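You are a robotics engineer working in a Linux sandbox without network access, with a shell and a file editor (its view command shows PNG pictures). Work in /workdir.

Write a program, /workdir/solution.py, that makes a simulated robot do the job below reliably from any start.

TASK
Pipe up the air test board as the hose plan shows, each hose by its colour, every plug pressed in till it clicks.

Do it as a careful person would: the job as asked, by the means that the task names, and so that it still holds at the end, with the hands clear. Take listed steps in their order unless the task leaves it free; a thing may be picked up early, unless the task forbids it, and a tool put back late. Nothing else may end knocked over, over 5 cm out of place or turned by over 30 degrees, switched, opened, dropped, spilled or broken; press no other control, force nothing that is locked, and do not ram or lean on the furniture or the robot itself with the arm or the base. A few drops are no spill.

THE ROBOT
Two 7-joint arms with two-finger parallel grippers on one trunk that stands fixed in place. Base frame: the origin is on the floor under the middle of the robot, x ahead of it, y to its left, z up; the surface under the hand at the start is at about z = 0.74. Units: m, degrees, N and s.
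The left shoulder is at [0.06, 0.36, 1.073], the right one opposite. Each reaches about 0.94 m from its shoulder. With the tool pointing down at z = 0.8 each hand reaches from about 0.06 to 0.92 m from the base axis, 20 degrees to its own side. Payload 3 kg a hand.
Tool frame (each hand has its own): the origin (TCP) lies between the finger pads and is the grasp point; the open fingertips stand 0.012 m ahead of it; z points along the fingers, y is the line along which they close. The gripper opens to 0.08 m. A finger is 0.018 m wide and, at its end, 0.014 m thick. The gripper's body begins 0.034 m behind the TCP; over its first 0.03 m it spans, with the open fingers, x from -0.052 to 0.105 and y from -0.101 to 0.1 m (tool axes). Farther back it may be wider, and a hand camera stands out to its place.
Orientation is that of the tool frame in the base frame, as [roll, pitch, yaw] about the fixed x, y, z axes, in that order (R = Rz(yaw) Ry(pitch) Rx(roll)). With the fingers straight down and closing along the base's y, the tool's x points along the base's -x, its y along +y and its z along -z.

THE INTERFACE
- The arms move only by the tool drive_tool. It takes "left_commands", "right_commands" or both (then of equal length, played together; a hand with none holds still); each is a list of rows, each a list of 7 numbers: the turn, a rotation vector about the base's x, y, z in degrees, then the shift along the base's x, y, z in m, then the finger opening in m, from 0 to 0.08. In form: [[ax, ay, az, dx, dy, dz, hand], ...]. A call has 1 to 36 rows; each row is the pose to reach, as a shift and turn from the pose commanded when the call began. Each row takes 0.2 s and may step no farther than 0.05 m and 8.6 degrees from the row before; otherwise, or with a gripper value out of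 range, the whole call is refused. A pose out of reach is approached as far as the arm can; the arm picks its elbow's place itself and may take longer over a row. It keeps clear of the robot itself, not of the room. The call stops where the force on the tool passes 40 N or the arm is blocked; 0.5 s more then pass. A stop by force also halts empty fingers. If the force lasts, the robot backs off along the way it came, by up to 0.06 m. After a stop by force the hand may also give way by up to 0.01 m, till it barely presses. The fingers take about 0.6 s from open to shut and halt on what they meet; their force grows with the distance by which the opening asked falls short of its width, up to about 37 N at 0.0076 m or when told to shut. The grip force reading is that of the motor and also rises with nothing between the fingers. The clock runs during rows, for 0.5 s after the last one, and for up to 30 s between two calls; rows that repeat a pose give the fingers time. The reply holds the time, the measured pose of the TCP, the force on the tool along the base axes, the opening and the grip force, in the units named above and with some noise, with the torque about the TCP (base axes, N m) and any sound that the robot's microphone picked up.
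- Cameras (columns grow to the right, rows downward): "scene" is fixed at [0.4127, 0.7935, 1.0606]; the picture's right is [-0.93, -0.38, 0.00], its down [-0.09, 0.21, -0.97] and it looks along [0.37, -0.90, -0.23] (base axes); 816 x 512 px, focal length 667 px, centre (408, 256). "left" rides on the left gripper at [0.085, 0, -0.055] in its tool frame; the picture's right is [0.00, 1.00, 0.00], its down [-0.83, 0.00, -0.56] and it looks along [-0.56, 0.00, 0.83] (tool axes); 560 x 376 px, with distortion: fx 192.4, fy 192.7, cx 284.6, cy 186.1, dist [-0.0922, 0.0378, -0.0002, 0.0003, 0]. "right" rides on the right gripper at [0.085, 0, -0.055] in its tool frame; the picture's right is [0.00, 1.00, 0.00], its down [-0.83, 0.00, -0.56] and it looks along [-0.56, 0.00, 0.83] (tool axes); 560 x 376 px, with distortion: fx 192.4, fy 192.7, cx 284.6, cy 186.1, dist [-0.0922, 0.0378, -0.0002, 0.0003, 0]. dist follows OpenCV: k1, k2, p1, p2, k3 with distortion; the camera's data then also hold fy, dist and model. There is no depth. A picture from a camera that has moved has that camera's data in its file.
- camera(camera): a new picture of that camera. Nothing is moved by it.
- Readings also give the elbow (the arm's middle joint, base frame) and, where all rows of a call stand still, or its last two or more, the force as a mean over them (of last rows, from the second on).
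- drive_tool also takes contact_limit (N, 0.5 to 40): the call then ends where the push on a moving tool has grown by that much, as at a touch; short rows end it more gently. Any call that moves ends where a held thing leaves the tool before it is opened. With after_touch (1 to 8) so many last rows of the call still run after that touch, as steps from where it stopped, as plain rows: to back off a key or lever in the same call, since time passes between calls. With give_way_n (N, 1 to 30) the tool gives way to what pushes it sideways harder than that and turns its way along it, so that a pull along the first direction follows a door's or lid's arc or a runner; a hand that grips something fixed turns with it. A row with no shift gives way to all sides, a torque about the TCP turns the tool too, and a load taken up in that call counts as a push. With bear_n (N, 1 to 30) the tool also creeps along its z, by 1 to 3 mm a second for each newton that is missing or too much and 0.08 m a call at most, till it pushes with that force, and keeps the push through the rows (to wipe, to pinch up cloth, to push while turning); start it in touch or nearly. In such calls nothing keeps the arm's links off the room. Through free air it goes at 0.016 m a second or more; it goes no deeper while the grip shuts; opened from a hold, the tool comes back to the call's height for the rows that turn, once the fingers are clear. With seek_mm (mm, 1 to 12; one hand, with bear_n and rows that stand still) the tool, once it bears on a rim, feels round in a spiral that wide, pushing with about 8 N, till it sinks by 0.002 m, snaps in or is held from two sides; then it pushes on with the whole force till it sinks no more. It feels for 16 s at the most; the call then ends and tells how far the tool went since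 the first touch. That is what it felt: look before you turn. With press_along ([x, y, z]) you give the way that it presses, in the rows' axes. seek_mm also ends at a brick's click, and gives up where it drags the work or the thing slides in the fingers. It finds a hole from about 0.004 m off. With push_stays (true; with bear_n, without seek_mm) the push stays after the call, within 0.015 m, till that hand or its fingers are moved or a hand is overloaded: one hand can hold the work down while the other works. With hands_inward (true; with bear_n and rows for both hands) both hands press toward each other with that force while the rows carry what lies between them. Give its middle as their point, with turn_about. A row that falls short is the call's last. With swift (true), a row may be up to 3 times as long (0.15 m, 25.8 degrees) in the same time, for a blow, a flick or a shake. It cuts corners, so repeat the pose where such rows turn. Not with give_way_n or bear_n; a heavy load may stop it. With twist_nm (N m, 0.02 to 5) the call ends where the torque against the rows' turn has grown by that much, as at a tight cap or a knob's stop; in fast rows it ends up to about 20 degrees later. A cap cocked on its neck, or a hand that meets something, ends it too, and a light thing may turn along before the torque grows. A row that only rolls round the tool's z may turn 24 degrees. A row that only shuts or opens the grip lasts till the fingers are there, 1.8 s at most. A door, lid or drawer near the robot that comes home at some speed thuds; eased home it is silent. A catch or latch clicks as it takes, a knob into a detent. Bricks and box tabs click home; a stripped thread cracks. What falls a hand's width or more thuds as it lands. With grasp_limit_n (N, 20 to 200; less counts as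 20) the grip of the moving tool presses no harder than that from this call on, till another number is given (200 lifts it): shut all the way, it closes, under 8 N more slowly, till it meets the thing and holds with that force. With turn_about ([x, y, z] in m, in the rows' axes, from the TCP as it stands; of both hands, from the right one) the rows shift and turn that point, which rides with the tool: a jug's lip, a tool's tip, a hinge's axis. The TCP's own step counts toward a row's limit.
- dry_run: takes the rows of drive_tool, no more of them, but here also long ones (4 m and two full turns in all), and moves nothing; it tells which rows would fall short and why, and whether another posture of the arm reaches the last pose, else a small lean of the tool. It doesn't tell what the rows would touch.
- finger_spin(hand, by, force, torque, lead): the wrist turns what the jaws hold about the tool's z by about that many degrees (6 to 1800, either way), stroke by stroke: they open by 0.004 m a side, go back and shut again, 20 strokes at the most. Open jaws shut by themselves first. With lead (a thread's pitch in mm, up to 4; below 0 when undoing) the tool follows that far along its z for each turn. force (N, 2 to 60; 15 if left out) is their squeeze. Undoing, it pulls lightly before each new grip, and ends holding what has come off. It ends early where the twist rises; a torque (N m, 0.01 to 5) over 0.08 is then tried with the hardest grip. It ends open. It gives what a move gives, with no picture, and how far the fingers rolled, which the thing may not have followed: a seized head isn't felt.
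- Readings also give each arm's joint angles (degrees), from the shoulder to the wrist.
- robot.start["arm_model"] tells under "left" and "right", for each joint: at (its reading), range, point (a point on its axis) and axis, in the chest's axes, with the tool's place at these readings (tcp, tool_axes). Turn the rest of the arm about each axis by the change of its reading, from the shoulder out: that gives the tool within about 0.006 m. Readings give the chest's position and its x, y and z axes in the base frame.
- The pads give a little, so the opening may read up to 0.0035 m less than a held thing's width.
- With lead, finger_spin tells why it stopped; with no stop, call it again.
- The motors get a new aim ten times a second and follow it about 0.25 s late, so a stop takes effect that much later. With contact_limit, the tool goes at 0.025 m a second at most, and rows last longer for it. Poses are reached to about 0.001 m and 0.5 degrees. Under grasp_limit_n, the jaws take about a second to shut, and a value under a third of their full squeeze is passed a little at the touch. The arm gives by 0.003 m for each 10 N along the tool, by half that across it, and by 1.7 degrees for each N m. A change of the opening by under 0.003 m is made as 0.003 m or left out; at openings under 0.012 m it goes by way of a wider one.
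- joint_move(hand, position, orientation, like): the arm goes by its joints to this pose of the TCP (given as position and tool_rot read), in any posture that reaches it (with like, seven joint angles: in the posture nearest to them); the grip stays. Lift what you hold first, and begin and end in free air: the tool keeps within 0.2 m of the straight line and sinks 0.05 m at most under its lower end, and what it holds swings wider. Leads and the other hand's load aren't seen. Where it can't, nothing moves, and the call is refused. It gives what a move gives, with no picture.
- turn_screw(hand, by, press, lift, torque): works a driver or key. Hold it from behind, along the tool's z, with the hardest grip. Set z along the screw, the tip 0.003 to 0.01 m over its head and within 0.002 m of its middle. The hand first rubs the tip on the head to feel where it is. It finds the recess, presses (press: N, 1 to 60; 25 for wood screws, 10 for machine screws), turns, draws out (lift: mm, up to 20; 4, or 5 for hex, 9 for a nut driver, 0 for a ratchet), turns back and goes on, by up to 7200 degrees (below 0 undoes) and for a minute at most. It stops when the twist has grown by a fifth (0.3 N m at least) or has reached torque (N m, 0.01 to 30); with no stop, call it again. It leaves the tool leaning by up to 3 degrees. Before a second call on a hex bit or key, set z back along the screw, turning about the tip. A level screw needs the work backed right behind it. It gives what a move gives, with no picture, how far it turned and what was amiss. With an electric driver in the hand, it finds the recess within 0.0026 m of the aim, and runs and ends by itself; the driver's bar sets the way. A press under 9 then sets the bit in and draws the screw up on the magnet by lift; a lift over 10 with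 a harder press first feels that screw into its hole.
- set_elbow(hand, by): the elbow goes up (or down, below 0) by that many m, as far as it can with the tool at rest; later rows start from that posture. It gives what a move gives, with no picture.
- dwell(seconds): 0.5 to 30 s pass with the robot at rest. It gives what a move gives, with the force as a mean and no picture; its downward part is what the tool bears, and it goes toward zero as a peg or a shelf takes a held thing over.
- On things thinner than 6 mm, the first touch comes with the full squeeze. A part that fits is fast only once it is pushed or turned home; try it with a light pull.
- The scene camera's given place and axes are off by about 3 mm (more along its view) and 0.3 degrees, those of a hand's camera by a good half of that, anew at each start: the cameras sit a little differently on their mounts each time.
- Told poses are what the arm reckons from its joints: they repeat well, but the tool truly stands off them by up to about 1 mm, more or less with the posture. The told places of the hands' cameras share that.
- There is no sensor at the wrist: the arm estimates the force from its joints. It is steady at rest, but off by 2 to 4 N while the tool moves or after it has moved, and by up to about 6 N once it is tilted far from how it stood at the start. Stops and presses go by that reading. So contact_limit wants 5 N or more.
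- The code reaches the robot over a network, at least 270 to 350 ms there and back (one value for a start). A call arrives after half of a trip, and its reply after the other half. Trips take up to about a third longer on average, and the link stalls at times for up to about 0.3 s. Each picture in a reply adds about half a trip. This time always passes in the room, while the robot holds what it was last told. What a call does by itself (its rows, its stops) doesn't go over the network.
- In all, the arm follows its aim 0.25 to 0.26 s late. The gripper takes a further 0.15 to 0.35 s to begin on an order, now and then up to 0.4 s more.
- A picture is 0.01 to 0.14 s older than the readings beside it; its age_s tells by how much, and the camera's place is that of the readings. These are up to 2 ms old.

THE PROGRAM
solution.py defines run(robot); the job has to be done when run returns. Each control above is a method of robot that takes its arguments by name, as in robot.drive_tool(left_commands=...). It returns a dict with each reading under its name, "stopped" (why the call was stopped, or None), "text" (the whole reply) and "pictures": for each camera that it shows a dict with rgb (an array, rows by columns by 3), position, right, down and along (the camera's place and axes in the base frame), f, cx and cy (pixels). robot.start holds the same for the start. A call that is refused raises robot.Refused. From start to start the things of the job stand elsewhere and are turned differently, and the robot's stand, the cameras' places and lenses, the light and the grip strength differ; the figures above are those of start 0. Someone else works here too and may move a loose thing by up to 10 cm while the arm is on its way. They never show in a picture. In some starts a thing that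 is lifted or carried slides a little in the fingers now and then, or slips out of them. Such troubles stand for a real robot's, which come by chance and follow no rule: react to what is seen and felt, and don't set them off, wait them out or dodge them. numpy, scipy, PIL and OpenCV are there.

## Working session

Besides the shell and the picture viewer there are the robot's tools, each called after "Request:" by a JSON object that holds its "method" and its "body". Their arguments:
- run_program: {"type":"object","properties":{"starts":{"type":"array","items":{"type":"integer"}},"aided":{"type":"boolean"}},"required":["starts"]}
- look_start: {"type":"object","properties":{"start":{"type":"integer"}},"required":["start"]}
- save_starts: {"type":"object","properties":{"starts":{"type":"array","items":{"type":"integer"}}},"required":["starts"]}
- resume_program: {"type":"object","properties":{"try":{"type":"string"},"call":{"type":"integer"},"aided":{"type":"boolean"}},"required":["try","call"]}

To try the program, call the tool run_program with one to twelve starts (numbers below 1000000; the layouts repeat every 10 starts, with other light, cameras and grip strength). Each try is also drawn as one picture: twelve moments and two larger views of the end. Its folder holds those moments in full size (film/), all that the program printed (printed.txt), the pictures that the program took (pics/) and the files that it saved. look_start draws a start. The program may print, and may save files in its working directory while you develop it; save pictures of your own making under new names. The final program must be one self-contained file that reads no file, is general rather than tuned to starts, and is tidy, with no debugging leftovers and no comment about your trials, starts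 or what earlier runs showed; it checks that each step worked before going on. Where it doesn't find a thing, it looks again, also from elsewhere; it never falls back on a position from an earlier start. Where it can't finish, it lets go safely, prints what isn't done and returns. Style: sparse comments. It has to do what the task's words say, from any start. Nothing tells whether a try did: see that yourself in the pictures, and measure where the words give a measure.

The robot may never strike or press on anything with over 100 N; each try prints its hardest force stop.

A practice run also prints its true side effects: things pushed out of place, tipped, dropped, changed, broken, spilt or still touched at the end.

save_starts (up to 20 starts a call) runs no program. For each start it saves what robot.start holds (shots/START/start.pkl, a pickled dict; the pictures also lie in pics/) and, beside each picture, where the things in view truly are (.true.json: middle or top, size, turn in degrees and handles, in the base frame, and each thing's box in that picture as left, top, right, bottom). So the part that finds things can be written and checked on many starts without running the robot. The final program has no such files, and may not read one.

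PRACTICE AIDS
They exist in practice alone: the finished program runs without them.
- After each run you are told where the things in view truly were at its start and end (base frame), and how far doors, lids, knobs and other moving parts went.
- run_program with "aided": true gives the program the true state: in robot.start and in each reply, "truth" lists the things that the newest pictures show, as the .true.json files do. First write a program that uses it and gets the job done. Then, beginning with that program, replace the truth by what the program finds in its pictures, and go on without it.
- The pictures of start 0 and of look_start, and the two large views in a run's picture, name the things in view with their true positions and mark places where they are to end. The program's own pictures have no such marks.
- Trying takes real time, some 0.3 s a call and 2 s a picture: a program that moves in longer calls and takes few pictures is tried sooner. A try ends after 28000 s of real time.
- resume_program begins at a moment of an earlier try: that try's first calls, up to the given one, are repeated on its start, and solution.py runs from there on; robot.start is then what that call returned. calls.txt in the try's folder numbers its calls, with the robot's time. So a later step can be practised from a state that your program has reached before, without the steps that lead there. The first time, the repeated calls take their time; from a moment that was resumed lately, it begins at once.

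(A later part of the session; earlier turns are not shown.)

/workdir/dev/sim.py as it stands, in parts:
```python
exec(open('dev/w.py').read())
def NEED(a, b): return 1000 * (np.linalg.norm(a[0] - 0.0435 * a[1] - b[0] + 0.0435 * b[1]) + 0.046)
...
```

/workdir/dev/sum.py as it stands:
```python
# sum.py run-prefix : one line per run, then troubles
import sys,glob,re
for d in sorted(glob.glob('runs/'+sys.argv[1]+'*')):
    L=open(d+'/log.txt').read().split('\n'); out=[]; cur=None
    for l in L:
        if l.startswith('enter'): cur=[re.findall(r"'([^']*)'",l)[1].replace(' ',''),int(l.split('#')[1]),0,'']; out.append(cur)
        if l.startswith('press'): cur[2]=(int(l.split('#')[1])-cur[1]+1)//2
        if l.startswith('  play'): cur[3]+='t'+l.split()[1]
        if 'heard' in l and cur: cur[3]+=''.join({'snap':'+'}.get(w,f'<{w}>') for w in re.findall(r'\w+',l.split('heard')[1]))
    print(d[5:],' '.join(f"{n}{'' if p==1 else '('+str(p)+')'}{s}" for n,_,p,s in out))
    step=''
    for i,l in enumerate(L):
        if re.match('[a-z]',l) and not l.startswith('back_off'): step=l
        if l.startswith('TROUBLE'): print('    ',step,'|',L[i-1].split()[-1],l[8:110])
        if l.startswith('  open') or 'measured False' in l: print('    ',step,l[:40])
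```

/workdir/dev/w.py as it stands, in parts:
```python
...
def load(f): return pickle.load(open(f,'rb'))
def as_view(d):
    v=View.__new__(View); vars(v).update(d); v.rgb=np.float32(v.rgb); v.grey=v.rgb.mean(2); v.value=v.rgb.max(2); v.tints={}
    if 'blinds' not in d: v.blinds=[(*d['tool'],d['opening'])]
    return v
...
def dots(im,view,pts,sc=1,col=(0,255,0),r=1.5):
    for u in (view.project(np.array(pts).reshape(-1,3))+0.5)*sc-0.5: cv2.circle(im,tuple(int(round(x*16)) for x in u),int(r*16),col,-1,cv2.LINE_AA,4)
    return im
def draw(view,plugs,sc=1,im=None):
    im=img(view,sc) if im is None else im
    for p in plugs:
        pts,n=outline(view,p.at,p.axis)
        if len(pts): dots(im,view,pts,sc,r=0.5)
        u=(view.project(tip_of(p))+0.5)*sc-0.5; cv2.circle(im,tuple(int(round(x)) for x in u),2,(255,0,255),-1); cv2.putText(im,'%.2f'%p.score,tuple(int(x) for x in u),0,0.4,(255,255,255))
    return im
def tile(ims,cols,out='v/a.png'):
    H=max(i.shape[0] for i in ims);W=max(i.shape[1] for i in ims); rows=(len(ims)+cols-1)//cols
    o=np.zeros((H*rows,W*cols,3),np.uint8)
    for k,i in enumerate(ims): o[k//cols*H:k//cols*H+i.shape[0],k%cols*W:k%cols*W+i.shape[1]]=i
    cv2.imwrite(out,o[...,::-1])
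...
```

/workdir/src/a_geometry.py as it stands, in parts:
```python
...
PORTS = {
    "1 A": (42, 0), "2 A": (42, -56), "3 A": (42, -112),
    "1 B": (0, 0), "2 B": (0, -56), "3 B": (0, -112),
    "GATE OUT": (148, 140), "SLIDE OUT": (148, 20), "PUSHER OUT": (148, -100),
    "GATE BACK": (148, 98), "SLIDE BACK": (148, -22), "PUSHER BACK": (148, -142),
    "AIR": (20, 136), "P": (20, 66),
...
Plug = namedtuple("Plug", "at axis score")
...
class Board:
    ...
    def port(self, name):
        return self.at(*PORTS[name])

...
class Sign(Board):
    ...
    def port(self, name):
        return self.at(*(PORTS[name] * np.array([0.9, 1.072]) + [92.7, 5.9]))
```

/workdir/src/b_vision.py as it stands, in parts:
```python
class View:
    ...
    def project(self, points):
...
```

Request:
{"method": "run_program", "body": {"starts": [10,11,13,15,16,17,18,19], "aided": false}}

```text
start 10: the program ran to its end; ended at 1062 s after 419 calls; force stops 1, the hardest at 43 N; side effects: none; picture: runs/020_start10/film.png
truly, at the start (base frame, m): blue air hose middle [0.643, 0.302, 0.743]; blue hose plug middle [0.678, 0.207, 0.747], turned 31.0 degrees; blue hose plug middle [0.71, 0.226, 0.747], turned -150.0 degrees; blue air hose middle [0.732, -0.446, 0.743]; blue hose plug middle [0.703, -0.349, 0.747], turned 6.0 degrees; blue hose plug middle [0.741, -0.345, 0.747], turned -175.0 degrees; blue air hose middle [0.807, -0.415, 0.743]; blue hose plug middle [0.783, -0.317, 0.747], turned 3.0 degrees; blue hose plug middle [0.821, -0.315, 0.747], turned -178.0 degrees; yellow air hose middle [0.643, -0.453, 0.743]; yellow hose plug middle [0.613, -0.356, 0.747], turned -179.0 degrees; yellow hose plug middle [0.651, -0.352, 0.747], turned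 -176.0 degrees; yellow air hose middle [0.769, 0.268, 0.743]; yellow hose plug middle [0.765, 0.167, 0.747], turned 10.0 degrees; yellow hose plug middle [0.803, 0.172, 0.747], turned -173.0 degrees; yellow air hose middle [0.877, 0.311, 0.743]
truly, at the end (base frame, m): blue air hose middle [0.799, -0.094, 0.843]; blue hose plug middle [0.812, -0.154, 0.808], turned 3.0 degrees; blue hose plug middle [0.706, -0.11, 0.808], turned 171.0 degrees; blue air hose middle [0.794, -0.008, 0.823]; blue hose plug middle [0.706, -0.054, 0.808], turned 13.0 degrees; blue hose plug middle [0.812, 0.086, 0.808], turned -85.0 degrees; blue air hose middle [0.793, -0.118, 0.828]; blue hose plug middle [0.812, -0.034, 0.808], turned 1.0 degrees; blue hose plug middle [0.706, -0.166, 0.808], turned -64.0 degrees; yellow air hose middle [0.782, -0.03, 0.865]; yellow hose plug middle [0.812, 0.044, 0.808], turned -44.0 degrees; yellow hose plug middle [0.664, -0.054, 0.809], turned 8.0 degrees; yellow air hose middle [0.773, -0.124, 0.833]; yellow hose plug middle [0.664, -0.11, 0.808], turned 179.0 degrees; yellow hose plug middle [0.812, -0.196, 0.808], turned -129.0 degrees; yellow air hose middle [0.766, -0.13, 0.823]
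stopped in row 8 (right hand): the force on the tool passed its limit at 43 N (the readings are from after the stop); the commanded pose is now the measured one; trying again
this grip does not suit port PUSHER OUT; trying again

start 11: the program ran to its end; ended at 797 s after 322 calls; force stops 0; side effects: none; picture: runs/020_start11/film.png
truly, at the start (base frame, m): blue air hose middle [0.663, 0.309, 0.743]; blue hose plug middle [0.666, 0.208, 0.747], turned 13.0 degrees; blue hose plug middle [0.703, 0.216, 0.747], turned -168.0 degrees; blue air hose middle [0.681, -0.43, 0.744]; blue hose plug middle [0.709, -0.334, 0.747], turned 154.0 degrees; blue hose plug middle [0.737, -0.345, 0.747], turned 154.0 degrees; blue air hose middle [0.849, -0.392, 0.743]; blue hose plug middle [0.848, -0.291, 0.747], turned -10.0 degrees; blue hose plug middle [0.885, -0.298, 0.747], turned 169.0 degrees; yellow air hose middle [0.641, -0.405, 0.744]; yellow hose plug middle [0.618, -0.304, 0.747], turned 5.0 degrees; yellow hose plug middle [0.65, -0.309, 0.747], turned 6.0 degrees; yellow air hose middle [0.796, 0.31, 0.743]; yellow hose plug middle [0.761, 0.215, 0.747], turned -7.0 degrees; yellow hose plug middle [0.798, 0.209, 0.747], turned 169.0 degrees; yellow air hose middle [0.862, 0.265, 0.743]
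truly, at the end (base frame, m): blue air hose middle [0.751, 0.032, 0.837]; blue hose plug middle [0.706, -0.054, 0.808], turned -89.0 degrees; blue hose plug middle [0.812, 0.086, 0.808], turned 158.0 degrees; blue air hose middle [0.754, -0.062, 0.844]; blue hose plug middle [0.706, -0.166, 0.808], turned -61.0 degrees; blue hose plug middle [0.812, -0.034, 0.808], turned -11.0 degrees; blue air hose middle [0.796, -0.102, 0.825]; blue hose plug middle [0.812, -0.154, 0.808], turned 5.0 degrees; blue hose plug middle [0.706, -0.11, 0.808], turned -55.0 degrees; yellow air hose middle [0.729, -0.08, 0.863]; yellow hose plug middle [0.664, -0.166, 0.808], turned -84.0 degrees; yellow hose plug middle [0.812, -0.076, 0.808], turned 36.0 degrees; yellow air hose middle [0.763, -0.021, 0.823]; yellow hose plug middle [0.812, 0.044, 0.808], turned -135.0 degrees; yellow hose plug middle [0.664, -0.054, 0.808], turned -125.0 degrees; yellow air hose middle [0.771, -0.118, 0.836]

start 13: the program ran to its end; ended at 533 s after 207 calls; force stops 1, the hardest at 149 N; side effects: ab yellow2 b is still touched; picture: runs/020_start13/film.png
truly, at the start (base frame, m): blue air hose middle [0.69, 0.296, 0.743]; blue hose plug middle [0.664, 0.198, 0.747], turned -4.0 degrees; blue hose plug middle [0.702, 0.196, 0.747], turned 175.0 degrees; blue air hose middle [0.719, -0.393, 0.743]; blue hose plug middle [0.701, -0.287, 0.747], turned 3.0 degrees; blue hose plug middle [0.739, -0.3, 0.747], turned -176.0 degrees; blue air hose middle [0.823, -0.433, 0.746]; blue hose plug middle [0.809, -0.336, 0.747], turned -168.0 degrees; blue hose plug middle [0.846, -0.336, 0.748], turned -177.0 degrees; yellow air hose middle [0.632, -0.423, 0.743];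 yellow hose plug middle [0.616, -0.323, 0.747], turned 173.0 degrees; yellow hose plug middle [0.654, -0.324, 0.747], turned 176.0 degrees; yellow air hose middle [0.768, 0.303, 0.743]; yellow hose plug middle [0.757, 0.202, 0.747], turned 7.0 degrees; yellow hose plug middle [0.795, 0.205, 0.747], turned -176.0 degrees; yellow air hose middle [0.852, 0.295, 0.743]
truly, at the end (base frame, m): blue air hose middle [0.755, -0.14, 0.9]; blue hose plug middle [0.812, -0.154, 0.809], turned -83.0 degrees; blue hose plug middle [0.706, -0.111, 0.808], turned 172.0 degrees; blue air hose middle [0.795, -0.006, 0.826]; blue hose plug middle [0.705, -0.054, 0.808], turned 14.0 degrees; blue hose plug middle [0.812, 0.086, 0.808], turned -74.0 degrees; blue air hose middle [0.784, -0.116, 0.878]; blue hose plug middle [0.706, -0.166, 0.808], turned 8.0 degrees; blue hose plug middle [0.812, -0.034, 0.808], turned 180.0 degrees; yellow air hose middle [0.835, -0.422, 1.064]; yellow hose plug middle [0.827, -0.423, 0.893], turned 174.0 degrees; yellow hose plug middle [0.788, -0.414, 1.183], turned -49.0 degrees; yellow air hose middle [0.768, 0.303, 0.743]; yellow hose plug middle [0.757, 0.202, 0.747], turned 7.0 degrees; yellow hose plug middle [0.795, 0.205, 0.747], turned -176.0 degrees; yellow air hose middle [0.852, 0.295, 0.743]
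a plug slipped in the fingers; trying again
the free yellow plug was not seen; trying again
the free yellow plug was not seen; trying again
the right hand fell short; trying again
the right hand fell short; trying again
the right hand fell short; trying again
the right hand fell short; trying again
the right hand fell short; trying again
the right hand fell short; trying again
limit

start 15: the program ran to its end; ended at 659 s after 258 calls; force stops 0; side effects: ab yellow2 a is still touched; picture: runs/020_start15/film.png
truly, at the start (base frame, m): blue air hose middle [0.646, 0.312, 0.743]; blue hose plug middle [0.646, 0.211, 0.747], turned 11.0 degrees; blue hose plug middle [0.683, 0.219, 0.747], turned -170.0 degrees; blue air hose middle [0.691, -0.407, 0.743]; blue hose plug middle [0.687, -0.305, 0.747], turned -8.0 degrees; blue hose plug middle [0.725, -0.311, 0.747], turned 171.0 degrees; blue air hose middle [0.824, -0.388, 0.743]; blue hose plug middle [0.79, -0.293, 0.747], turned 9.0 degrees; blue hose plug middle [0.828, -0.287, 0.747], turned -172.0 degrees; yellow air hose middle [0.576, -0.41, 0.743]; yellow hose plug middle [0.562, -0.31, 0.747], turned 172.0 degrees; yellow hose plug middle [0.6, -0.312, 0.747], turned 175.0 degrees; yellow air hose middle [0.746, 0.315, 0.743]; yellow hose plug middle [0.758, 0.214, 0.747], turned 19.0 degrees; yellow hose plug middle [0.794, 0.225, 0.747], turned -164.0 degrees; yellow air hose middle [0.848, 0.275, 0.743]
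truly, at the end (base frame, m): blue air hose middle [0.789, -0.077, 0.85]; blue hose plug middle [0.812, -0.154, 0.809], turned -87.0 degrees; blue hose plug middle [0.706, -0.11, 0.808], turned 172.0 degrees; blue air hose middle [0.797, -0.009, 0.826]; blue hose plug middle [0.706, -0.054, 0.808], turned 3.0 degrees; blue hose plug middle [0.812, 0.086, 0.808], turned -72.0 degrees; blue air hose middle [0.791, -0.126, 0.845]; blue hose plug middle [0.812, -0.034, 0.808], turned -13.0 degrees; blue hose plug middle [0.706, -0.166, 0.808], turned -53.0 degrees; yellow air hose middle [0.838, 0.357, 1.077]; yellow hose plug middle [0.79, 0.379, 1.183], turned -87.0 degrees; yellow hose plug middle [0.826, 0.362, 0.919], turned 135.0 degrees; yellow air hose middle [0.774, -0.027, 0.852]; yellow hose plug middle [0.812, 0.044, 0.808], turned -147.0 degrees; yellow hose plug middle [0.664, -0.054, 0.808], turned -106.0 degrees; yellow air hose middle [0.848, 0.275, 0.743]
the plug went beside port PUSHER BACK; trying again
this grip does not suit port PUSHER BACK; trying again
the free yellow plug was not seen; trying again
the left hand fell short; trying again
the left hand fell short; trying again
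the left hand fell short; trying again
the left hand fell short; trying again
the left hand fell short; trying again
the left hand fell short; trying again
limit

start 16: the program ran to its end; ended at 335 s after 139 calls; force stops 0; side effects: ab blue1 b is still touched; picture: runs/020_start16/film.png
truly, at the start (base frame, m): blue air hose middle [0.703, 0.381, 0.743]; blue hose plug middle [0.677, 0.283, 0.747], turned -4.0 degrees; blue hose plug middle [0.714, 0.28, 0.747], turned 175.0 degrees; blue air hose middle [0.688, -0.356, 0.743]; blue hose plug middle [0.662, -0.257, 0.747], turned 4.0 degrees; blue hose plug middle [0.7, -0.255, 0.747], turned -177.0 degrees; blue air hose middle [0.832, -0.399, 0.743]; blue hose plug middle [0.779, -0.312, 0.747], turned 21.0 degrees; blue hose plug middle [0.815, -0.299, 0.747], turned -160.0 degrees; yellow air hose middle [0.545, -0.331, 0.743]; yellow hose plug middle [0.574, -0.234, 0.747], turned -28.0 degrees; yellow hose plug middle [0.608, -0.251, 0.747], turned -27.0 degrees; yellow air hose middle [0.774, 0.334, 0.743]; yellow hose plug middle [0.751, 0.235, 0.747], turned -1.0 degrees; yellow hose plug middle [0.789, 0.233, 0.747], turned 176.0 degrees; yellow air hose middle [0.833, 0.359, 0.743]
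truly, at the end (base frame, m): blue air hose middle [0.836, 0.401, 1.071]; blue hose plug middle [0.827, 0.413, 0.905], turned 27.0 degrees; blue hose plug middle [0.786, 0.414, 1.183], turned -171.0 degrees; blue air hose middle [0.732, 0.09, 0.832]; blue hose plug middle [0.812, 0.136, 0.808], turned -105.0 degrees; blue hose plug middle [0.706, -0.004, 0.808], turned 7.0 degrees; blue air hose middle [0.833, -0.398, 0.743]; blue hose plug middle [0.779, -0.312, 0.747], turned 23.0 degrees; blue hose plug middle [0.815, -0.299, 0.747], turned -160.0 degrees; yellow air hose middle [0.545, -0.331, 0.743]; yellow hose plug middle [0.574, -0.234, 0.747], turned -28.0 degrees; yellow hose plug middle [0.608, -0.251, 0.747], turned -27.0 degrees; yellow air hose middle [0.777, 0.334, 0.743]; yellow hose plug middle [0.751, 0.235, 0.747], turned -5.0 degrees; yellow hose plug middle [0.789, 0.233, 0.747], turned 176.0 degrees; yellow air hose middle [0.833, 0.359, 0.743]
the plug did not click into PUSHER OUT; trying again
this grip does not suit port PUSHER OUT; trying again
the right hand missed its plug; trying again
the left hand fell short; trying again
the left hand fell short; trying again
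the left hand fell short; trying again
the left hand fell short; trying again
the left hand fell short; trying again
the left hand fell short; trying again
limit

start 17: the program ran to its end; ended at 949 s after 397 calls; force stops 1, the hardest at 40 N; side effects: ab blue3 b is still touched; ab blue3 is still touched; picture: runs/020_start17/film.png
truly, at the start (base frame, m): blue air hose middle [0.67, 0.375, 0.743]; blue hose plug middle [0.667, 0.274, 0.747], turned 10.0 degrees; blue hose plug middle [0.705, 0.281, 0.747], turned -171.0 degrees; blue air hose middle [0.673, -0.294, 0.745]; blue hose plug middle [0.699, -0.197, 0.747], turned 153.0 degrees; blue hose plug middle [0.735, -0.211, 0.747], turned 155.0 degrees; blue air hose middle [0.811, -0.295, 0.743]; blue hose plug middle [0.828, -0.195, 0.747], turned -20.0 degrees; blue hose plug middle [0.864, -0.208, 0.747], turned 159.0 degrees; yellow air hose middle [0.665, -0.315, 0.745]; yellow hose plug middle [0.595, -0.245, 0.747], turned 32.0 degrees; yellow hose plug middle [0.621, -0.223, 0.747], turned 18.0 degrees; yellow air hose middle [0.775, 0.417, 0.743]; yellow hose plug middle [0.759, 0.317, 0.747], turned 4.0 degrees; yellow hose plug middle [0.797, 0.318, 0.747], turned -179.0 degrees; yellow air hose middle [0.869, 0.391, 0.743]
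truly, at the end (base frame, m): blue air hose middle [0.74, 0.134, 0.819]; blue hose plug middle [0.706, 0.046, 0.808], turned -83.0 degrees; blue hose plug middle [0.812, 0.186, 0.808], turned 158.0 degrees; blue air hose middle [0.668, -0.244, 1.087]; blue hose plug middle [0.687, -0.259, 0.916], turned -130.0 degrees; blue hose plug middle [0.658, -0.278, 1.18], turned 63.0 degrees; blue air hose middle [0.801, -0.012, 0.822]; blue hose plug middle [0.812, -0.054, 0.808], turned 145.0 degrees; blue hose plug middle [0.706, -0.01, 0.808], turned -63.0 degrees; yellow air hose middle [0.665, -0.316, 0.743]; yellow hose plug middle [0.595, -0.245, 0.747], turned 33.0 degrees; yellow hose plug middle [0.621, -0.223, 0.747], turned -147.0 degrees; yellow air hose middle [0.771, 0.073, 0.836]; yellow hose plug middle [0.812, 0.144, 0.808], turned -140.0 degrees; yellow hose plug middle [0.664, 0.046, 0.808], turned -121.0 degrees; yellow air hose middle [0.77, -0.016, 0.839]
the plug went beside port PUSHER OUT; trying again
the plug went beside port PUSHER OUT; trying again
this grip does not suit port PUSHER OUT; trying again
this grip does not suit port PUSHER OUT; trying again
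a plug slipped in the fingers; trying again
stopped in row 3 (left hand): the force on the tool passed its limit at 40 N (the readings are from after the stop); the commanded pose is now the measured one; trying again
this grip does not suit port SLIDE OUT; trying again
the left hand missed its plug; trying again
limit

start 18: the program ran to its end; ended at 602 s after 277 calls; force stops 1, the hardest at 49 N; side effects: ab blue5 b is still touched; picture: runs/020_start18/film.png
truly, at the start (base frame, m): blue air hose middle [0.723, 0.229, 0.743]; blue hose plug middle [0.677, 0.14, 0.747], turned 161.0 degrees; blue hose plug middle [0.712, 0.128, 0.747], turned 162.0 degrees; blue air hose middle [0.706, -0.492, 0.743]; blue hose plug middle [0.705, -0.391, 0.747], turned -10.0 degrees; blue hose plug middle [0.743, -0.398, 0.747], turned 169.0 degrees; blue air hose middle [0.787, -0.463, 0.743]; blue hose plug middle [0.812, -0.365, 0.747], turned -25.0 degrees; blue hose plug middle [0.847, -0.381, 0.747], turned 154.0 degrees; yellow air hose middle [0.6, -0.447, 0.743]; yellow hose plug middle [0.617, -0.348, 0.747], turned 154.0 degrees; yellow hose plug middle [0.653, -0.361, 0.747], turned 157.0 degrees; yellow air hose middle [0.791, 0.223, 0.743]; yellow hose plug middle [0.76, 0.126, 0.747], turned -5.0 degrees; yellow hose plug middle [0.798, 0.123, 0.747], turned 173.0 degrees; yellow air hose middle [0.852, 0.238, 0.743]
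truly, at the end (base frame, m): blue air hose middle [0.78, -0.13, 0.874]; blue hose plug middle [0.812, -0.204, 0.81], turned -83.0 degrees; blue hose plug middle [0.707, -0.16, 0.811], turned 169.0 degrees; blue air hose middle [0.797, -0.058, 0.826]; blue hose plug middle [0.706, -0.104, 0.808], turned 14.0 degrees; blue hose plug middle [0.812, 0.036, 0.808], turned -86.0 degrees; blue air hose middle [0.825, 0.345, 1.069]; blue hose plug middle [0.84, 0.335, 0.907], turned -52.0 degrees; blue hose plug middle [0.79, 0.332, 1.18], turned -63.0 degrees; yellow air hose middle [0.6, -0.447, 0.743]; yellow hose plug middle [0.617, -0.348, 0.747], turned 154.0 degrees; yellow hose plug middle [0.653, -0.361, 0.747], turned 157.0 degrees; yellow air hose middle [0.792, 0.223, 0.743]; yellow hose plug middle [0.76, 0.126, 0.747], turned -8.0 degrees; yellow hose plug middle [0.798, 0.123, 0.747], turned 172.0 degrees; yellow air hose middle [0.852, 0.238, 0.743]
the mouth of port SLIDE OUT was not found; trying again
the mouth of port SLIDE OUT was not found; trying again
the mouth of port SLIDE OUT was not found; trying again
the free blue plug was not seen; trying again
the free blue plug was lost from sight; trying again
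the free blue plug was lost from sight; trying again
the left hand fell short; trying again
the left hand fell short; trying again
limit

start 19: the program ran to its end; ended at 672 s after 277 calls; force stops 0; side effects: ab blue5 b is still touched; picture: runs/020_start19/film.png
truly, at the start (base frame, m): blue air hose middle [0.678, 0.269, 0.743]; blue hose plug middle [0.672, 0.168, 0.747], turned 8.0 degrees; blue hose plug middle [0.71, 0.174, 0.747], turned -173.0 degrees; blue air hose middle [0.669, -0.443, 0.743]; blue hose plug middle [0.675, -0.342, 0.747], turned -14.0 degrees; blue hose plug middle [0.712, -0.351, 0.747], turned 165.0 degrees; blue air hose middle [0.834, -0.409, 0.743]; blue hose plug middle [0.776, -0.326, 0.747], turned 25.0 degrees; blue hose plug middle [0.811, -0.31, 0.747], turned -157.0 degrees; yellow air hose middle [0.599, -0.387, 0.743]; yellow hose plug middle [0.56, -0.294, 0.747], turned -173.0 degrees; yellow hose plug middle [0.597, -0.286, 0.747], turned -171.0 degrees; yellow air hose middle [0.763, 0.325, 0.744]; yellow hose plug middle [0.757, 0.225, 0.747], turned -176.0 degrees; yellow hose plug middle [0.776, 0.226, 0.747], turned 180.0 degrees; yellow air hose middle [0.801, 0.333, 0.744]
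truly, at the end (base frame, m): blue air hose middle [0.767, -0.008, 0.866]; blue hose plug middle [0.706, -0.054, 0.808], turned -84.0 degrees; blue hose plug middle [0.812, 0.086, 0.808], turned 151.0 degrees; blue air hose middle [0.794, -0.1, 0.854]; blue hose plug middle [0.706, -0.11, 0.808], turned -99.0 degrees; blue hose plug middle [0.812, -0.154, 0.808], turned 147.0 degrees; blue air hose middle [0.823, 0.396, 1.071]; blue hose plug middle [0.84, 0.387, 0.92], turned -28.0 degrees; blue hose plug middle [0.789, 0.381, 1.18], turned -70.0 degrees; yellow air hose middle [0.599, -0.387, 0.743]; yellow hose plug middle [0.56, -0.294, 0.747], turned -173.0 degrees; yellow hose plug middle [0.597, -0.286, 0.747], turned -171.0 degrees; yellow air hose middle [0.764, 0.325, 0.744]; yellow hose plug middle [0.758, 0.225, 0.747], turned -177.0 degrees; yellow hose plug middle [0.776, 0.226, 0.747], turned 179.0 degrees; yellow air hose middle [0.801, 0.334, 0.744]
the plug did not click into PUSHER OUT; trying again
the right hand missed its plug; trying again
the plug went beside port PUSHER OUT; trying again
this grip does not suit port SLIDE OUT; trying again
the free blue plug was not seen; trying again
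the free blue plug was not seen; trying again
the left hand fell short; trying again
the left hand fell short; trying again
limit
```

```bash
cd /workdir; python3 dev/sum.py 020 | grep -v "fell short" | cut -c1-200; grep -B9 -A3 "149 N" runs/020_start13/log.txt | cut -c1-330
```

```text
020_start10 1A+ GATEOUT+ 2A+ PUSHEROUTt0.7+ 3A+ SLIDEOUTt0.9+<pop><pop> 2A+<pop> 2A+ PUSHEROUT+ 1B+ GATEBACK(2)+ 2B+ PUSHERBACK+ 3B+ SLIDEBACK+ AIR+ P+
     press ['right', 'SLIDE OUT'] after #149 | #159 stopped in row 8 (right hand): the force on the tool passed its limit at 43 N (the readings are from a
     inspect [] after #163   open {'PUSHER BACK', '2 B', '3 B', 'SL
     insert ['right', 'PUSHER OUT'] after #193 | #199 this grip does not suit port PUSHER OUT
     inspect [] after #240   open {'PUSHER BACK', '2 B', '3 B', 'SL
     inspect [] after #411   open set()
020_start11 1A+ GATEOUT+ 2A+ PUSHEROUTt0.4+ 1B+ GATEBACKt1.1+ 2B+ PUSHERBACK+ 3A+ SLIDEOUTt0.5+ 3B+ SLIDEBACK+ AIR+ P+
     insert ['left', '3 A'] after #206   measured False at [-1.  0. 12.] angle 
     inspect [] after #314   open set()
020_start13 1A+ GATEOUT+ 2A+ PUSHEROUT+ 3A+ SLIDEOUT+ 1B+<pop>
     insert ['left', 'GATE BACK'] after #164 | #167 a plug slipped in the fingers
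     catch ['left'] after #175 | #182 the free yellow plug was not seen
     catch ['left'] after #185 | #191 the free yellow plug was not seen
020_start15 1A+ GATEOUT+ 2A+ PUSHEROUT+ 3A+ SLIDEOUT+ 1B+ GATEBACK+ 2B+ PUSHERBACK(3)t6.3<pop>
     press ['right', 'PUSHER BACK'] after #214 | #219 the plug went beside port PUSHER BACK
     insert ['right', 'PUSHER BACK'] after #222 | #226 this grip does not suit port PUSHER BACK
     catch ['right'] after #236 | #242 the free yellow plug was not seen
020_start16 1A+ GATEOUT+ 2A+ PUSHEROUTt0.4<pop>
     press ['right', 'PUSHER OUT'] after #81 | #94 the plug did not click into PUSHER OUT
     insert ['right', 'PUSHER OUT'] after #102 | #106 this grip does not suit port PUSHER OUT
     catch ['right'] after #115 | #124 the right hand missed its plug
020_start17 1A+ GATEOUT+ 2A+ PUSHEROUT(7)t6.7 PUSHEROUT(3)t6.2<pop> 2A+<pop> 2A+ PUSHEROUT+ 1B+ GATEBACKt1.1+<pop> GATEBACK+ 2B+ PUSHERBACK+ 3At0.5+<pop>
     press ['right', 'PUSHER OUT'] after #96 | #101 the plug went beside port PUSHER OUT
     press ['right', 'PUSHER OUT'] after #112 | #117 the plug went beside port PUSHER OUT
     insert ['right', 'PUSHER OUT'] after #119 | #123 this grip does not suit port PUSHER OUT
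     lay_down [] after #125 | #127 this grip does not suit port PUSHER OUT
     insert ['right', 'PUSHER OUT'] after #153 | #159 this grip does not suit port PUSHER OUT
     pivot ['right'] after #181 | #183 a plug slipped in the fingers
     inspect [] after #217   open {'SLIDE BACK', '2 B', 'PUSHER BAC
     press ['left', 'GATE BACK'] after #264 | #273 stopped in row 3 (left hand): the force on the tool passed its limit at 40 N (the readings are from af
     inspect [] after #294   open {'SLIDE BACK', '2 B', 'PUSHER BAC
     insert ['left', 'SLIDE OUT'] after #374 | #379 this grip does not suit port SLIDE OUT
     catch ['left'] after #388 | #397 the left hand missed its plug
020_start18 1A+ GATEOUT+ 2A+ PUSHEROUT(3)+ 3A+ SLIDEOUT(0) SLIDEOUT(0) SLIDEOUT(0)<pop>
     enter ['right', 'SLIDE OUT'] after #133 | #155 the mouth of port SLIDE OUT was not found
     enter ['right', 'SLIDE OUT'] after #162 | #184 the mouth of port SLIDE OUT was not found
     enter ['right', 'SLIDE OUT'] after #191 | #213 the mouth of port SLIDE OUT was not found
     lay_down [] after #216 | #218 the mouth of port SLIDE OUT was not found
     catch ['right'] after #227 | #234 the free blue plug was not seen
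     catch ['right'] after #237 | #252 the free blue plug was lost from sight
     catch ['right'] after #255 | #270 the free blue plug was lost from sight
020_start19 1A+ GATEOUT+ 2A+ PUSHEROUTt1.3<pop> 2A+ PUSHEROUTt6.9<pop> 2A+ PUSHEROUT+ 3A+<pop>
     press ['right', 'PUSHER OUT'] after #87 | #100 the plug did not click into PUSHER OUT
     unplug ['PUSHER OUT'] after #104 | #109 the right hand missed its plug
     insert ['right', 'PUSHER OUT'] after #136   measured False at [-6.1  0.  15. ] ang
     press ['right', 'PUSHER OUT'] after #143 | #148 the plug went beside port PUSHER OUT
     lay_down [] after #151 | #153 the plug went beside port PUSHER OUT
     inspect [] after #156   open {'3 A', 'PUSHER OUT', 'SLIDE BACK
     inspect [] after #204   open {'3 A', 'SLIDE BACK', 'AIR', 'SLI
     insert ['right', 'SLIDE OUT'] after #239 | #245 this grip does not suit port SLIDE OUT
     catch ['right'] after #255 | #261 the free blue plug was not seen
     catch ['right'] after #264 | #270 the free blue plug was not seen
enter ['right', '1 B'] after #160
  #161 t405 gap46 room17 need212 r [654.  -55.3 822.8] y10 l48 F[ 1 -2  5] w12.5 q[ 58 -27 121  15 -27  21] 
press ['right', '1 B'] after #161
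  #162 t407 gap69 room1 need224 r [653.6 -55.7 814.8] y10 l49 F[ 6  2 18] w12.5 q[ 57 -27 121  15 -29  22]  heard: snap
  #163 t409 gap70 room-2 need216 r [652.7 -55.6 814.6] y10 l48 F[2 0 1] w23.8 q[ 57 -26 121  14 -28  21] 
  #164 t412 gap70 room4 need216 r [579.6 -68.2 902.1] y10 l48 F[3 0 0] w23.8 q[ 71 -34 139  21 -26  14] 
insert ['left', 'GATE BACK'] after #164
  #165 t416 gap86 room105 need216 r [ 578.9 -460.2 1030.3] y0 l0 F[ 2  2 -1] w23.8 q[ 79 -86 125 -22  58   5] 
  #166 t420 gap86 room105 need216 r [ 580.  -459.1 1029.6] y0 l0 F[1 0 4] w23.8 q[  7 -18 126   0  55 -11] 
  #167 t426 gap268 room25 need239 l [797.6  36.3 875.1] y35 l16 F[ 1  1 -3] w0.0 q[ 48 -40  55  24  61  54] stopped in row 27 (left hand): the force on the tool passed its limit at 149 N (the readings are from after the stop); the commanded pose is now the measured one
back_off [] after #167
TROUBLE a plug slipped in the fingers
  #168 t428 gap317 room36 need0 l [795.9  32.5 878.6] y36 l16 F[-1 -2  0] w24.2 q[ 49 -40  58  25  58  55] r [ 580.3 -459.3 1031.9] y0 l0 F[2 0 0] w23.8 q[  7 -18 125   0  55 -11] 
```

```bash
cd /workdir && L(){ awk -v a=$2 -v b=$3 '{ if (match($0,/^  #[0-9]+/)) n=substr($0,4,RLENGTH-3)+0; if (n>=a && n<=b && $0 !~ /look/) print }' runs/$1/log.txt | cut -c1-${4:-150}; echo; }; L 020_start10 143 160; L 020_start15 203 226; L 020_start16 73 106
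```

```text
  #143 t340 gap59 room116 need225 l [ 579.1  459.3 1029.3] y0 l0 F[0 0 3] w79.9 q[ 26 -37 126  -1  55 -10] 
  #144 t342 gap59 room116 need225 l [ 580.   459.6 1029.8] y0 l0 F[-1  1  2] w79.9 q[ 26 -37 126   0  55 -10] 
  #145 t346 gap333 room47 need236 r [803.5 -33.7 860.9] y-5 l13 F[ 2 -1 -2] w12.9 q[ 45 -35  61  30  52  19] 
  #146 t350 gap42 room84 need219 l [753.6 121.2 917.3] y-60 l32 F[0 1 3] w79.9 q[ 19  -2  98  46  31 -80] 
  measured True at [-4.7  0.3 16.9] angle 11.3 side 0.2 tip [-0.1  0.4 40. ] score 0.67
enter ['right', 'SLIDE OUT'] after #148
  #149 t354 gap45 room20 need217 r [805.2 -33.7 831.7] y-5 l12 F[0 0 7] w12.9 q[ 43 -33  57  30  53  20] 
press ['right', 'SLIDE OUT'] after #149
  #150 t356 gap43 room10 need215 r [805.2 -33.8 827.3] y-5 l13 F[ 1 -2 22] w12.9 q[ 43 -33  58  30  50  19] 
  #151 t358 gap43 room7 need213 r [805.  -33.7 826.5] y-5 l13 F[-1 -2 25] w12.9 q[ 43 -33  58  30  50  19] 
  #152 t359 gap44 room23 need218 r [805.  -33.2 826.6] y-5 l11 F[-2 -5  0] w12.9 q[ 42 -33  56  29  53  20] 
  #153 t361 gap46 room18 need213 r [804.5 -34.1 826.8] y-5 l11 F[ 3  7 -3] w12.9 q[ 42 -32  57  30  52  19] 
  #154 t362 gap45 room21 need216 r [804.6 -33.9 826.8] y-5 l11 F[ 0  2 -3] w12.9 q[ 42 -32  56  29  53  20] 
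  play 0.9
  #155 t364 gap45 room-1 need0 r [804.9 -35.4 826.9] y-5 l11 F[ 1 -2 -2] w23.5 q[ 42 -32  57  29  53  20] 
  #156 t372 gap49 room3 need0 r [819.6 -35.5 845.4] y-5 l11 F[2 0 2] w6.0 q[ 39 -32  49  28  57  20] 
  #157 t374 gap57 room-2 need0 r [818.2 -34.8 838.6] y-5 l12 F[ 0  0 15] w6.1 q[ 40 -32  49  28  56  21]  heard: snap
  #158 t377 gap57 room-1 need0 r [817.2 -37.3 837. ] y-5 l11 F[ 0 -5  0] w23.3 q[ 40 -32  50  28  56  21] 
  #159 t380 gap31 room9 need0 r [796.5 -56.7 924.3] y-5 l10 F[ 0 -5 -8] w19.0 q[ 37 -21  62  11  59  25] stopped in row 8 (right hand): the force on t
back_off [] after #159
TROUBLE stopped in row 8 (right hand): the force on the tool passed its limit at 43 N (the readings are from after the stop); the commanded pose is no
  #160 t384 gap53 room74 need0 l [753.4 120.7 917.5] y-60 l32 F[ 0 -1  0] w79.9 q[ 19  -2  98  46  31 -80] r [796.1 -57.7 924.2] y-6 l10 F[  0 -10 -11

  #203 t518 gap51 room3 need207 l [ 588.5 -102.6  912.2] y-5 l42 F[-1  0 -2] w23.8 q[ 36   7 107 -78  27 102] 
insert ['right', 'PUSHER BACK'] after #203
  #204 t523 gap66 room106 need207 l [ 579.5  461.2 1030.2] y-0 l0 F[ 0 -1 -1] w23.8 q[-17   6 126   0  54 -12] 
  #205 t524 gap66 room106 need207 l [ 579.7  460.4 1030.1] y-0 l0 F[ 0 -1 -1] w23.8 q[-16   6 126   0  55 -11] 
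  #206 t530 gap497 room20 need242 r [ 803.6 -199.8  853.9] y15 l45 F[1 0 0] w12.6 q[ 37 -23  88 106   7 -89] 
  #207 t534 gap34 room64 need221 l [752.8 -47.3 917.4] y-60 l32 F[-1  0  0] w80.1 q[  7  28  84  -4  24 -35] 
  measured True at [-0.5 -0.2 13.4] angle 43.4 side -1.5 tip [15.7 -0.8 30.5] score 0.54
enter ['right', 'PUSHER BACK'] after #209
  #210 t538 gap33 room9 need218 r [ 803.6 -198.4  830.6] y15 l44 F[ 1  1 14] w12.6 q[ 36 -22  86 107   7 -89] 
  #211 t539 gap33 room13 need217 r [ 802.7 -199.3  834.6] y15 l44 F[ 2 -1 -2] w12.6 q[ 36 -22  87 104   7 -86] 
  #212 t542 gap33 room10 need218 r [ 805.8 -198.6  830.2] y15 l44 F[ 1 -1 16] w12.6 q[ 36 -22  86 106   7 -88] 
  #213 t543 gap33 room12 need218 r [ 804.8 -198.6  834.2] y15 l44 F[ 0 -1  1] w12.6 q[ 36 -22  87 103   7 -86] 
  #214 t545 gap33 room8 need215 r [ 799.3 -200.1  822.4] y15 l43 F[-3 -3  3] w12.9 q[ 36 -22  87 107   7 -89] 
press ['right', 'PUSHER BACK'] after #214
  #215 t548 gap33 room2 need214 r [ 798.5 -200.6  820.5] y15 l45 F[ 4 -2 26] w12.9 q[ 36 -22  86 113   8 -95] 
  #216 t549 gap35 room2 need212 r [ 798.4 -200.6  820.5] y15 l45 F[ 4 -2 26] w12.9 q[ 36 -22  86 113   8 -94] 
  #217 t551 gap30 room6 need211 r [ 797.1 -198.2  821.8] y15 l44 F[ 1 -1  0] w12.9 q[ 36 -22  87 108   7 -91] 
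  #218 t552 gap37 room11 need216 r [ 798.7 -204.3  821.5] y15 l44 F[ 1 -1 -1] w12.9 q[ 36 -22  87 108   8 -91] 
  #219 t554 gap34 room8 need213 r [ 798.  -201.3  821.5] y15 l44 F[ 2  1 -1] w12.9 q[ 36 -22  87 109   7 -91] 
  play 6.3
back_off [] after #219
TROUBLE the plug went beside port PUSHER BACK
  #220 t556 gap34 room8 need224 l [752.6 -47.2 973.1] y-60 l32 F[ 0  0 -1] w80.1 q[  6  29  84  -3  29 -34] r [ 798.3 -201.3  877.2] y15 l44 F[ 2 -1 -
  #221 t560 gap68 room133 need224 l [ 579.9  459.6 1029.8] y0 l-0 F[-1  0 -1] w80.1 q[-20   9 126   0  55 -10] 
  #222 t562 gap68 room133 need224 l [ 579.8  459.6 1029.8] y0 l-0 F[-1  0 -1] w80.1 q[-20   9 126   0  55 -11] 
insert ['right', 'PUSHER BACK'] after #222
  #223 t566 gap491 room19 need241 r [ 802.8 -198.3  854.5] y10 l44 F[ 1 -1  0] w12.9 q[ 33 -16  88  93   0 -76] 
  #224 t570 gap32 room63 need220 l [752.8 -41.8 917.7] y-61 l32 F[-1  0 -1] w80.1 q[  5  30  85  -5  24 -36] 
  measured True at [ 2.3 -0.9 13.4] angle 57.1 side -0.3 tip [22.  -1.  26.2] score 0.61
back_off [] after #226
TROUBLE this grip does not suit port PUSHER BACK

  #73 t177 gap58 room-3 need216 l [695.8 -58.2 814. ] y-5 l44 F[1 1 1] w24.1 q[ 62 -36  95 -38  -2  82] 
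  #74 t180 gap58 room3 need216 l [626.  -52.8 905.9] y-5 l44 F[0 0 0] w24.1 q[ 75 -45 113 -46   1  86] 
insert ['right', 'PUSHER OUT'] after #74
  #75 t184 gap69 room101 need216 l [ 579.3  460.6 1031. ] y-0 l-0 F[0 0 0] w24.1 q[ 10 -21 126   0  55 -11] 
  #76 t186 gap69 room101 need216 l [ 579.4  459.9 1029.6] y0 l-0 F[0 0 0] w24.1 q[ 10 -21 126   0  55 -11] 
  #77 t191 gap407 room57 need216 r [ 803.9 -106.4  859. ] y10 l14 F[-1 -2  0] w12.9 q[ 30 -14  77  13  39   3] 
  #78 t195 gap33 room66 need167 l [752.9  45.5 917.6] y-60 l32 F[0 0 0] w79.8 q[ 13  12  94  29  25 -63] 
  measured True at [-3.5 -0.1 15.8] angle 10.2 side -0.1 tip [ 0.7 -0.1 38.9] score 0.93
enter ['right', 'PUSHER OUT'] after #80
  #81 t198 gap34 room25 need162 r [ 807.  -105.5  831.8] y10 l10 F[-4 -1  8] w12.9 q[ 28 -13  70  13  44   4] 
press ['right', 'PUSHER OUT'] after #81
  #82 t200 gap33 room9 need160 r [ 806.9 -105.5  827.9] y10 l11 F[-6 -4 23] w12.9 q[ 28 -13  71  13  43   3] 
  #83 t202 gap34 room8 need160 r [ 807.2 -105.4  827.7] y10 l11 F[-7 -4 26] w12.9 q[ 28 -13  71  13  42   3] 
  #84 t203 gap31 room27 need160 r [ 807.3 -105.1  827.9] y10 l10 F[ 0 -6 -1] w12.9 q[ 28 -13  70  12  44   4] 
  #85 t205 gap37 room27 need164 r [ 807.4 -105.5  827.9] y10 l10 F[-3  2 -1] w12.9 q[ 28 -12  70  13  44   3] 
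  #86 t206 gap34 room27 need162 r [ 807.4 -105.3  827.9] y10 l10 F[-4 -2 -2] w12.9 q[ 28 -13  70  12  44   4] 
  play 0.4
  #87 t208 gap34 room-2 need0 r [ 808.2 -104.7  827.9] y10 l10 F[-1 -2  0] w23.8 q[ 28 -13  69  12  44   4] 
  #88 t211 gap36 room3 need0 r [ 819.1 -103.9  845.1] y10 l10 F[-5 -2  2] w5.3 q[ 27 -13  65  12  48   4] 
  #89 t213 gap40 room-2 need0 r [ 819.  -103.5  845.1] y10 l11 F[-6 -2 22] w4.9 q[ 27 -13  66  12  47   4] 
  #90 t215 gap39 room-2 need0 r [ 819.  -103.4  845.1] y10 l11 F[-7 -2 28] w4.9 q[ 27 -13  66  12  46   4] 
  #91 t216 gap39 room-2 need0 r [ 819.1 -103.5  845. ] y10 l11 F[-5 -1 31] w4.9 q[ 27 -13  66  12  46   4] 
  #92 t218 gap38 room-2 need0 r [ 818.9 -103.5  845. ] y10 l11 F[-3 -2 34] w4.9 q[ 27 -13  66  12  46   4] 
  #93 t221 gap39 room-2 need0 r [ 819.2 -103.4  845. ] y10 l10 F[-2  0  0] w23.8 q[ 27 -12  65  12  47   4] 
  #94 t224 gap33 room9 need0 r [ 801.9 -107.   963.9] y10 l10 F[-2 -1  0] w23.8 q[ 30 -16  72  12  55   4] 
back_off [] after #94
TROUBLE the plug did not click into PUSHER OUT
  #95 t226 gap34 room66 need0 l [752.8  45.8 917.9] y-60 l32 F[ 0  0 -1] w79.8 q[ 13  12  94  29  25 -63] r [ 802.  -106.9  963.9] y10 l10 F[-1 -1  0]
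  #96 t230 gap74 room98 need0 l [ 581.   459.6 1030.1] y0 l0 F[0 1 0] w79.8 q[  7 -17 125   0  55 -10] r [ 581.7 -460.  1030.1] y0 l0 F[-1  1 -2] w23.
  #97 t232 gap74 room98 need0 l [ 580.8  459.7 1030.3] y0 l0 F[0 1 0] w79.8 q[  7 -17 125   0  55 -10] r [ 579.8 -459.9 1030.4] y0 l0 F[ 1  0 -1] w23.
unplug ['PUSHER OUT'] after #97
  #98 t233 gap719 room284 need0 r [ 580.1 -459.8 1030. ] y0 l0 F[ 0  0 -1] w23.8 q[ 17 -28 126   0  55 -11] 
  #99 t239 gap404 room20 need0 r [ 783.4 -109.7  857.8] y10 l30 F[-1 -2  0] w23.8 q[ 31 -12  96  10  10   5] 
  #100 t241 gap416 room4 need0 r [ 805.1 -106.9  818.9] y10 l30 F[ 0 -1  0] w23.8 q[ 29 -11  88  10  10   5] 
  #101 t243 gap429 room-1 need0 r [ 805.8 -106.3  819.3] y10 l30 F[ 0 -2  1] w12.9 q[ 29 -11  88  10  10   5] 
  #102 t246 gap414 room20 need171 r [ 805.6 -107.   868.5] y10 l30 F[-2  0 -1] w12.9 q[ 30 -12  90  10  14   5] 
insert ['right', 'PUSHER OUT'] after #102
  #103 t247 gap417 room49 need167 r [ 805.5 -106.3  857.5] y10 l30 F[-1 -2  0] w12.9 q[ 30 -12  90  10  13   5] 
  #104 t252 gap32 room68 need167 l [752.9  49.6 917.2] y-60 l32 F[ 0 -1  0] w79.8 q[  9  16  95  25  24 -61] 
  measured True at [-2.7 -0.4  8.9] angle 38.9 side -0.4 tip [12.  -0.6 27.2] score 0.75
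back_off [] after #106
TROUBLE this grip does not suit port PUSHER OUT
```

```bash
cd /workdir && cat > dev/L.sh <<'E'
#!/bin/bash
awk -v a=$2 -v b=$3 '{ if (match($0,/^  #[0-9]+/)) n=substr($0,4,RLENGTH-3)+0; if (n>=a && n<=b && $0 !~ /look/) print }' runs/$1/log.txt | sed -E 's/ q\[[^]]*\]//g; s/ t[0-9]+ / /' | cut -c1-${4:-130}
E
chmod +x dev/L.sh; dev/L.sh 020_start17 80 97; dev/L.sh 020_start18 129 141;  grep -h -B3 measured runs/020_start1[789]/log.txt | grep -A2 "look left" | grep -E "left|measured" | paste - - | grep -E "angle +[0-9]\.|angle 1[0-9]|angle 2" | cut -c1-120
cat > dev/see2.py <<'E'
# see2.py cols scale half run:call ...   both measure views, cropped round the plug
exec(open('dev/w.py').read())
ims=[]; sc=float(sys.argv[2]); r=int(int(sys.argv[3])*sc)
for a in sys.argv[4:]:
    run,n=a.split(':'); run=glob.glob('runs/'+run+'*')[0]; p=Plug(*load(f'{run}/m{int(n):04d}.pkl'))
    for k in (int(n)-1,int(n)):
        D=load(f'{run}/v{k:04d}.pkl'); v=as_view(D['view']); im=draw(v,[p],sc); b=Board(*D['board']); dots(im,v,[b.port(x) for x in PORTS],sc,(255,0,0),1.2)
        u=(v.project(p.at-0.015*Z)*sc).astype(int); im=np.pad(im,((r,r),(r,r),(0,0)))[u[1]:u[1]+2*r,u[0]:u[0]+2*r][::-1,::-1].copy()
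        cv2.putText(im,f"{a[4:]} {v.hand}",(4,14),0,0.5,(0,255,0),1); ims.append(im)
tile(ims,int(sys.argv[1]))
E
python3 dev/see2.py 4 4 50 020_start17:83 020_start18:133 020_start19:136 020_start15:209
```

```text
  measured True at [-5.2  1.  14.9] angle 3.3 side -0.3 tip [-3.8  0.9 38.4] score 0.87
  #81 gap37 room58 need167 r [805.8 -56.3 861.2] y10 l3 F[0 0 2] w12.9 
  measured True at [-5.1  1.1 14.7] angle 4.0 side -0.6 tip [-3.5  0.8 38.1] score 0.89
enter ['right', 'PUSHER OUT'] after #83
  #84 gap39 room25 need165 r [807.2 -55.5 832.5] y10 l4 F[-1  1  9] w12.9 
  #85 gap40 room32 need162 r [805.9 -56.2 840. ] y10 l4 F[-1  2  0] w12.9 
  #86 gap41 room25 need163 r [808.2 -55.2 832.8] y10 l4 F[-4  0 11] w12.9 
  #87 gap41 room32 need163 r [808.2 -55.3 839.2] y10 l4 F[-1  2  0] w12.9 
  #88 gap38 room25 need160 r [806.4 -55.7 835.8] y10 l5 F[-2  0 13] w12.9 
  #89 gap39 room32 need160 r [804.2 -56.1 839.3] y10 l4 F[-1  2  0] w12.9 
  #90 gap38 room25 need161 r [807.5 -53.7 835. ] y10 l5 F[-1  0 14] w12.9 
  #91 gap38 room32 need161 r [805.7 -54.3 840.2] y10 l4 F[1 2 2] w12.9 
  #92 gap41 room25 need163 r [808.  -57.8 835. ] y10 l5 F[ 0  2 13] w12.9 
  #93 gap41 room32 need163 r [806.7 -57.7 839.9] y10 l4 F[-1  0  1] w12.9 
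  #94 gap42 room25 need165 r [811.6 -54.7 833.1] y10 l5 F[ 1  1 11] w12.9 
  #95 gap42 room32 need165 r [810.2 -55.5 839.5] y10 l4 F[-1  1  0] w12.9 
  #96 gap37 room25 need158 r [801.9 -56.9 827.8] y10 l4 F[-2  0  3] w12.9 
press ['right', 'PUSHER OUT'] after #96
  #97 gap37 room10 need157 r [802.1 -57.1 824.8] y10 l5 F[ 1  0 21] w12.9 
  #129 gap56 room119 need209 l [ 579.7  459.9 1030.2] y0 l-0 F[-1 -1  0] w80.0 
  #130 gap382 room56 need231 r [807.5 -86.1 860.5] y10 l1 F[ -3 -10  -3] w12.8 
  #131 gap41 room82 need220 l [753.6  65.1 917. ] y-60 l32 F[0 1 2] w80.0 
  measured True at [-4.6 -0.9 14.6] angle 1.2 side -0.3 tip [-4.2 -1.  38.1] score 1.00
enter ['right', 'SLIDE OUT'] after #133
  #134 gap41 room25 need217 r [809.2 -82.2 835.4] y10 l1 F[-6 -9  8] w12.8 
  #135 gap42 room31 need216 r [808.3 -82.6 841.3] y10 l1 F[-4 -7 -3] w12.8 
  #136 gap43 room25 need218 r [811.4 -83.1 833.8] y10 l1 F[ -5 -10   8] w12.8 
  #137 gap43 room31 need218 r [810.8 -83.1 841.2] y10 l1 F[ -4 -10  -4] w12.8 
  #138 gap40 room25 need215 r [807.5 -82.5 835.2] y10 l1 F[ -5 -10   7] w12.8 
  #139 gap41 room31 need215 r [806.9 -82.7 841.1] y10 l1 F[-3 -9 -2] w12.8 
  #140 gap40 room25 need218 r [809.1 -81.5 835.3] y10 l1 F[ -6 -13   9] w12.8 
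  #141 gap41 room31 need218 r [808.2 -81.8 840.5] y10 l1 F[ -3 -11  -2] w12.8 
  #79 look left	  measured True at [-5.2  1.  14.9] angle 3.3 side -0.3 tip [-3.8  0.9 38.4] score 0.87
  #82 look left	  measured True at [-5.1  1.1 14.7] angle 4.0 side -0.6 tip [-3.5  0.8 38.1] score 0.89
  #106 look left	  measured True at [-2.3  1.3 13.8] angle 8.6 side -0.2 tip [ 1.2  1.2 37. ] score 0.49
  #209 look left	  measured True at [-8.3  0.8 22.7] angle 11.8 side 0.9 tip [-3.5  1.2 45.7] score 0.84
  #258 look left	  measured True at [-5.   0.4 14.5] angle 4.4 side 0.1 tip [-3.2  0.4 37.9] score 0.74
  #262 look left	  measured True at [-4.3  0.5 14.5] angle 5.2 side -0.1 tip [-2.2  0.5 38. ] score 0.87
  #79 look left	  measured True at [-5.4 -1.3 17.4] angle 19.7 side 0.1 tip [ 2.6 -1.2 39.5] score 0.84
  #126 look left	  measured True at [-5.5 -0.9 16. ] angle 0.9 side -0.2 tip [-5.1 -0.9 39.5] score 0.83
  #132 look left	  measured True at [-4.6 -0.9 14.6] angle 1.2 side -0.3 tip [-4.2 -1.  38.1] score 1.00
  #161 look left	  measured True at [-4.  -0.7 14.2] angle 1.0 side -0.5 tip [-3.6 -0.9 37.7] score 0.98
  #190 look left	  measured True at [-4.1 -1.2 14.4] angle 1.5 side -0.1 tip [-3.5 -1.3 37.9] score 0.92
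  #82 look left	  measured True at [-6.   0.5 16.2] angle 6.4 side 0.5 tip [-3.4  0.7 39.5] score 0.78
  #85 look left	  measured True at [-5.6  0.6 15.6] angle 3.4 side 0.4 tip [-4.2  0.7 39. ] score 0.98
  #141 look left	  measured False at [-6.1  0.  15. ] angle 14.0 side 0.0 tip [-0.5  0.  37.8] score 1.00
  #192 look left	  measured True at [-8.6  0.4 17.6] angle 23.0 side 1.6 tip [ 0.5  1.1 39.2] score 0.93
  #195 look left	  measured True at [-7.8  0.1 17.6] angle 21.3 side 1.9 tip [ 0.7  0.9 39.5] score 0.90Traceback (most recent call last):
  File "/workdir/dev/see2.py", line 5, in <module>
    run,n=a.split(':'); run=glob.glob('runs/'+run+'*')[0]; p=Plug(*load(f'{run}/m{int(n):04d}.pkl'))
                                                                   ~~~~^^^^^^^^^^^^^^^^^^^^^^^^^^^^
  File "<string>", line 4, in load
FileNotFoundError: [Errno 2] No such file or directory: 'runs/020_start19/m0136.pkl'
```

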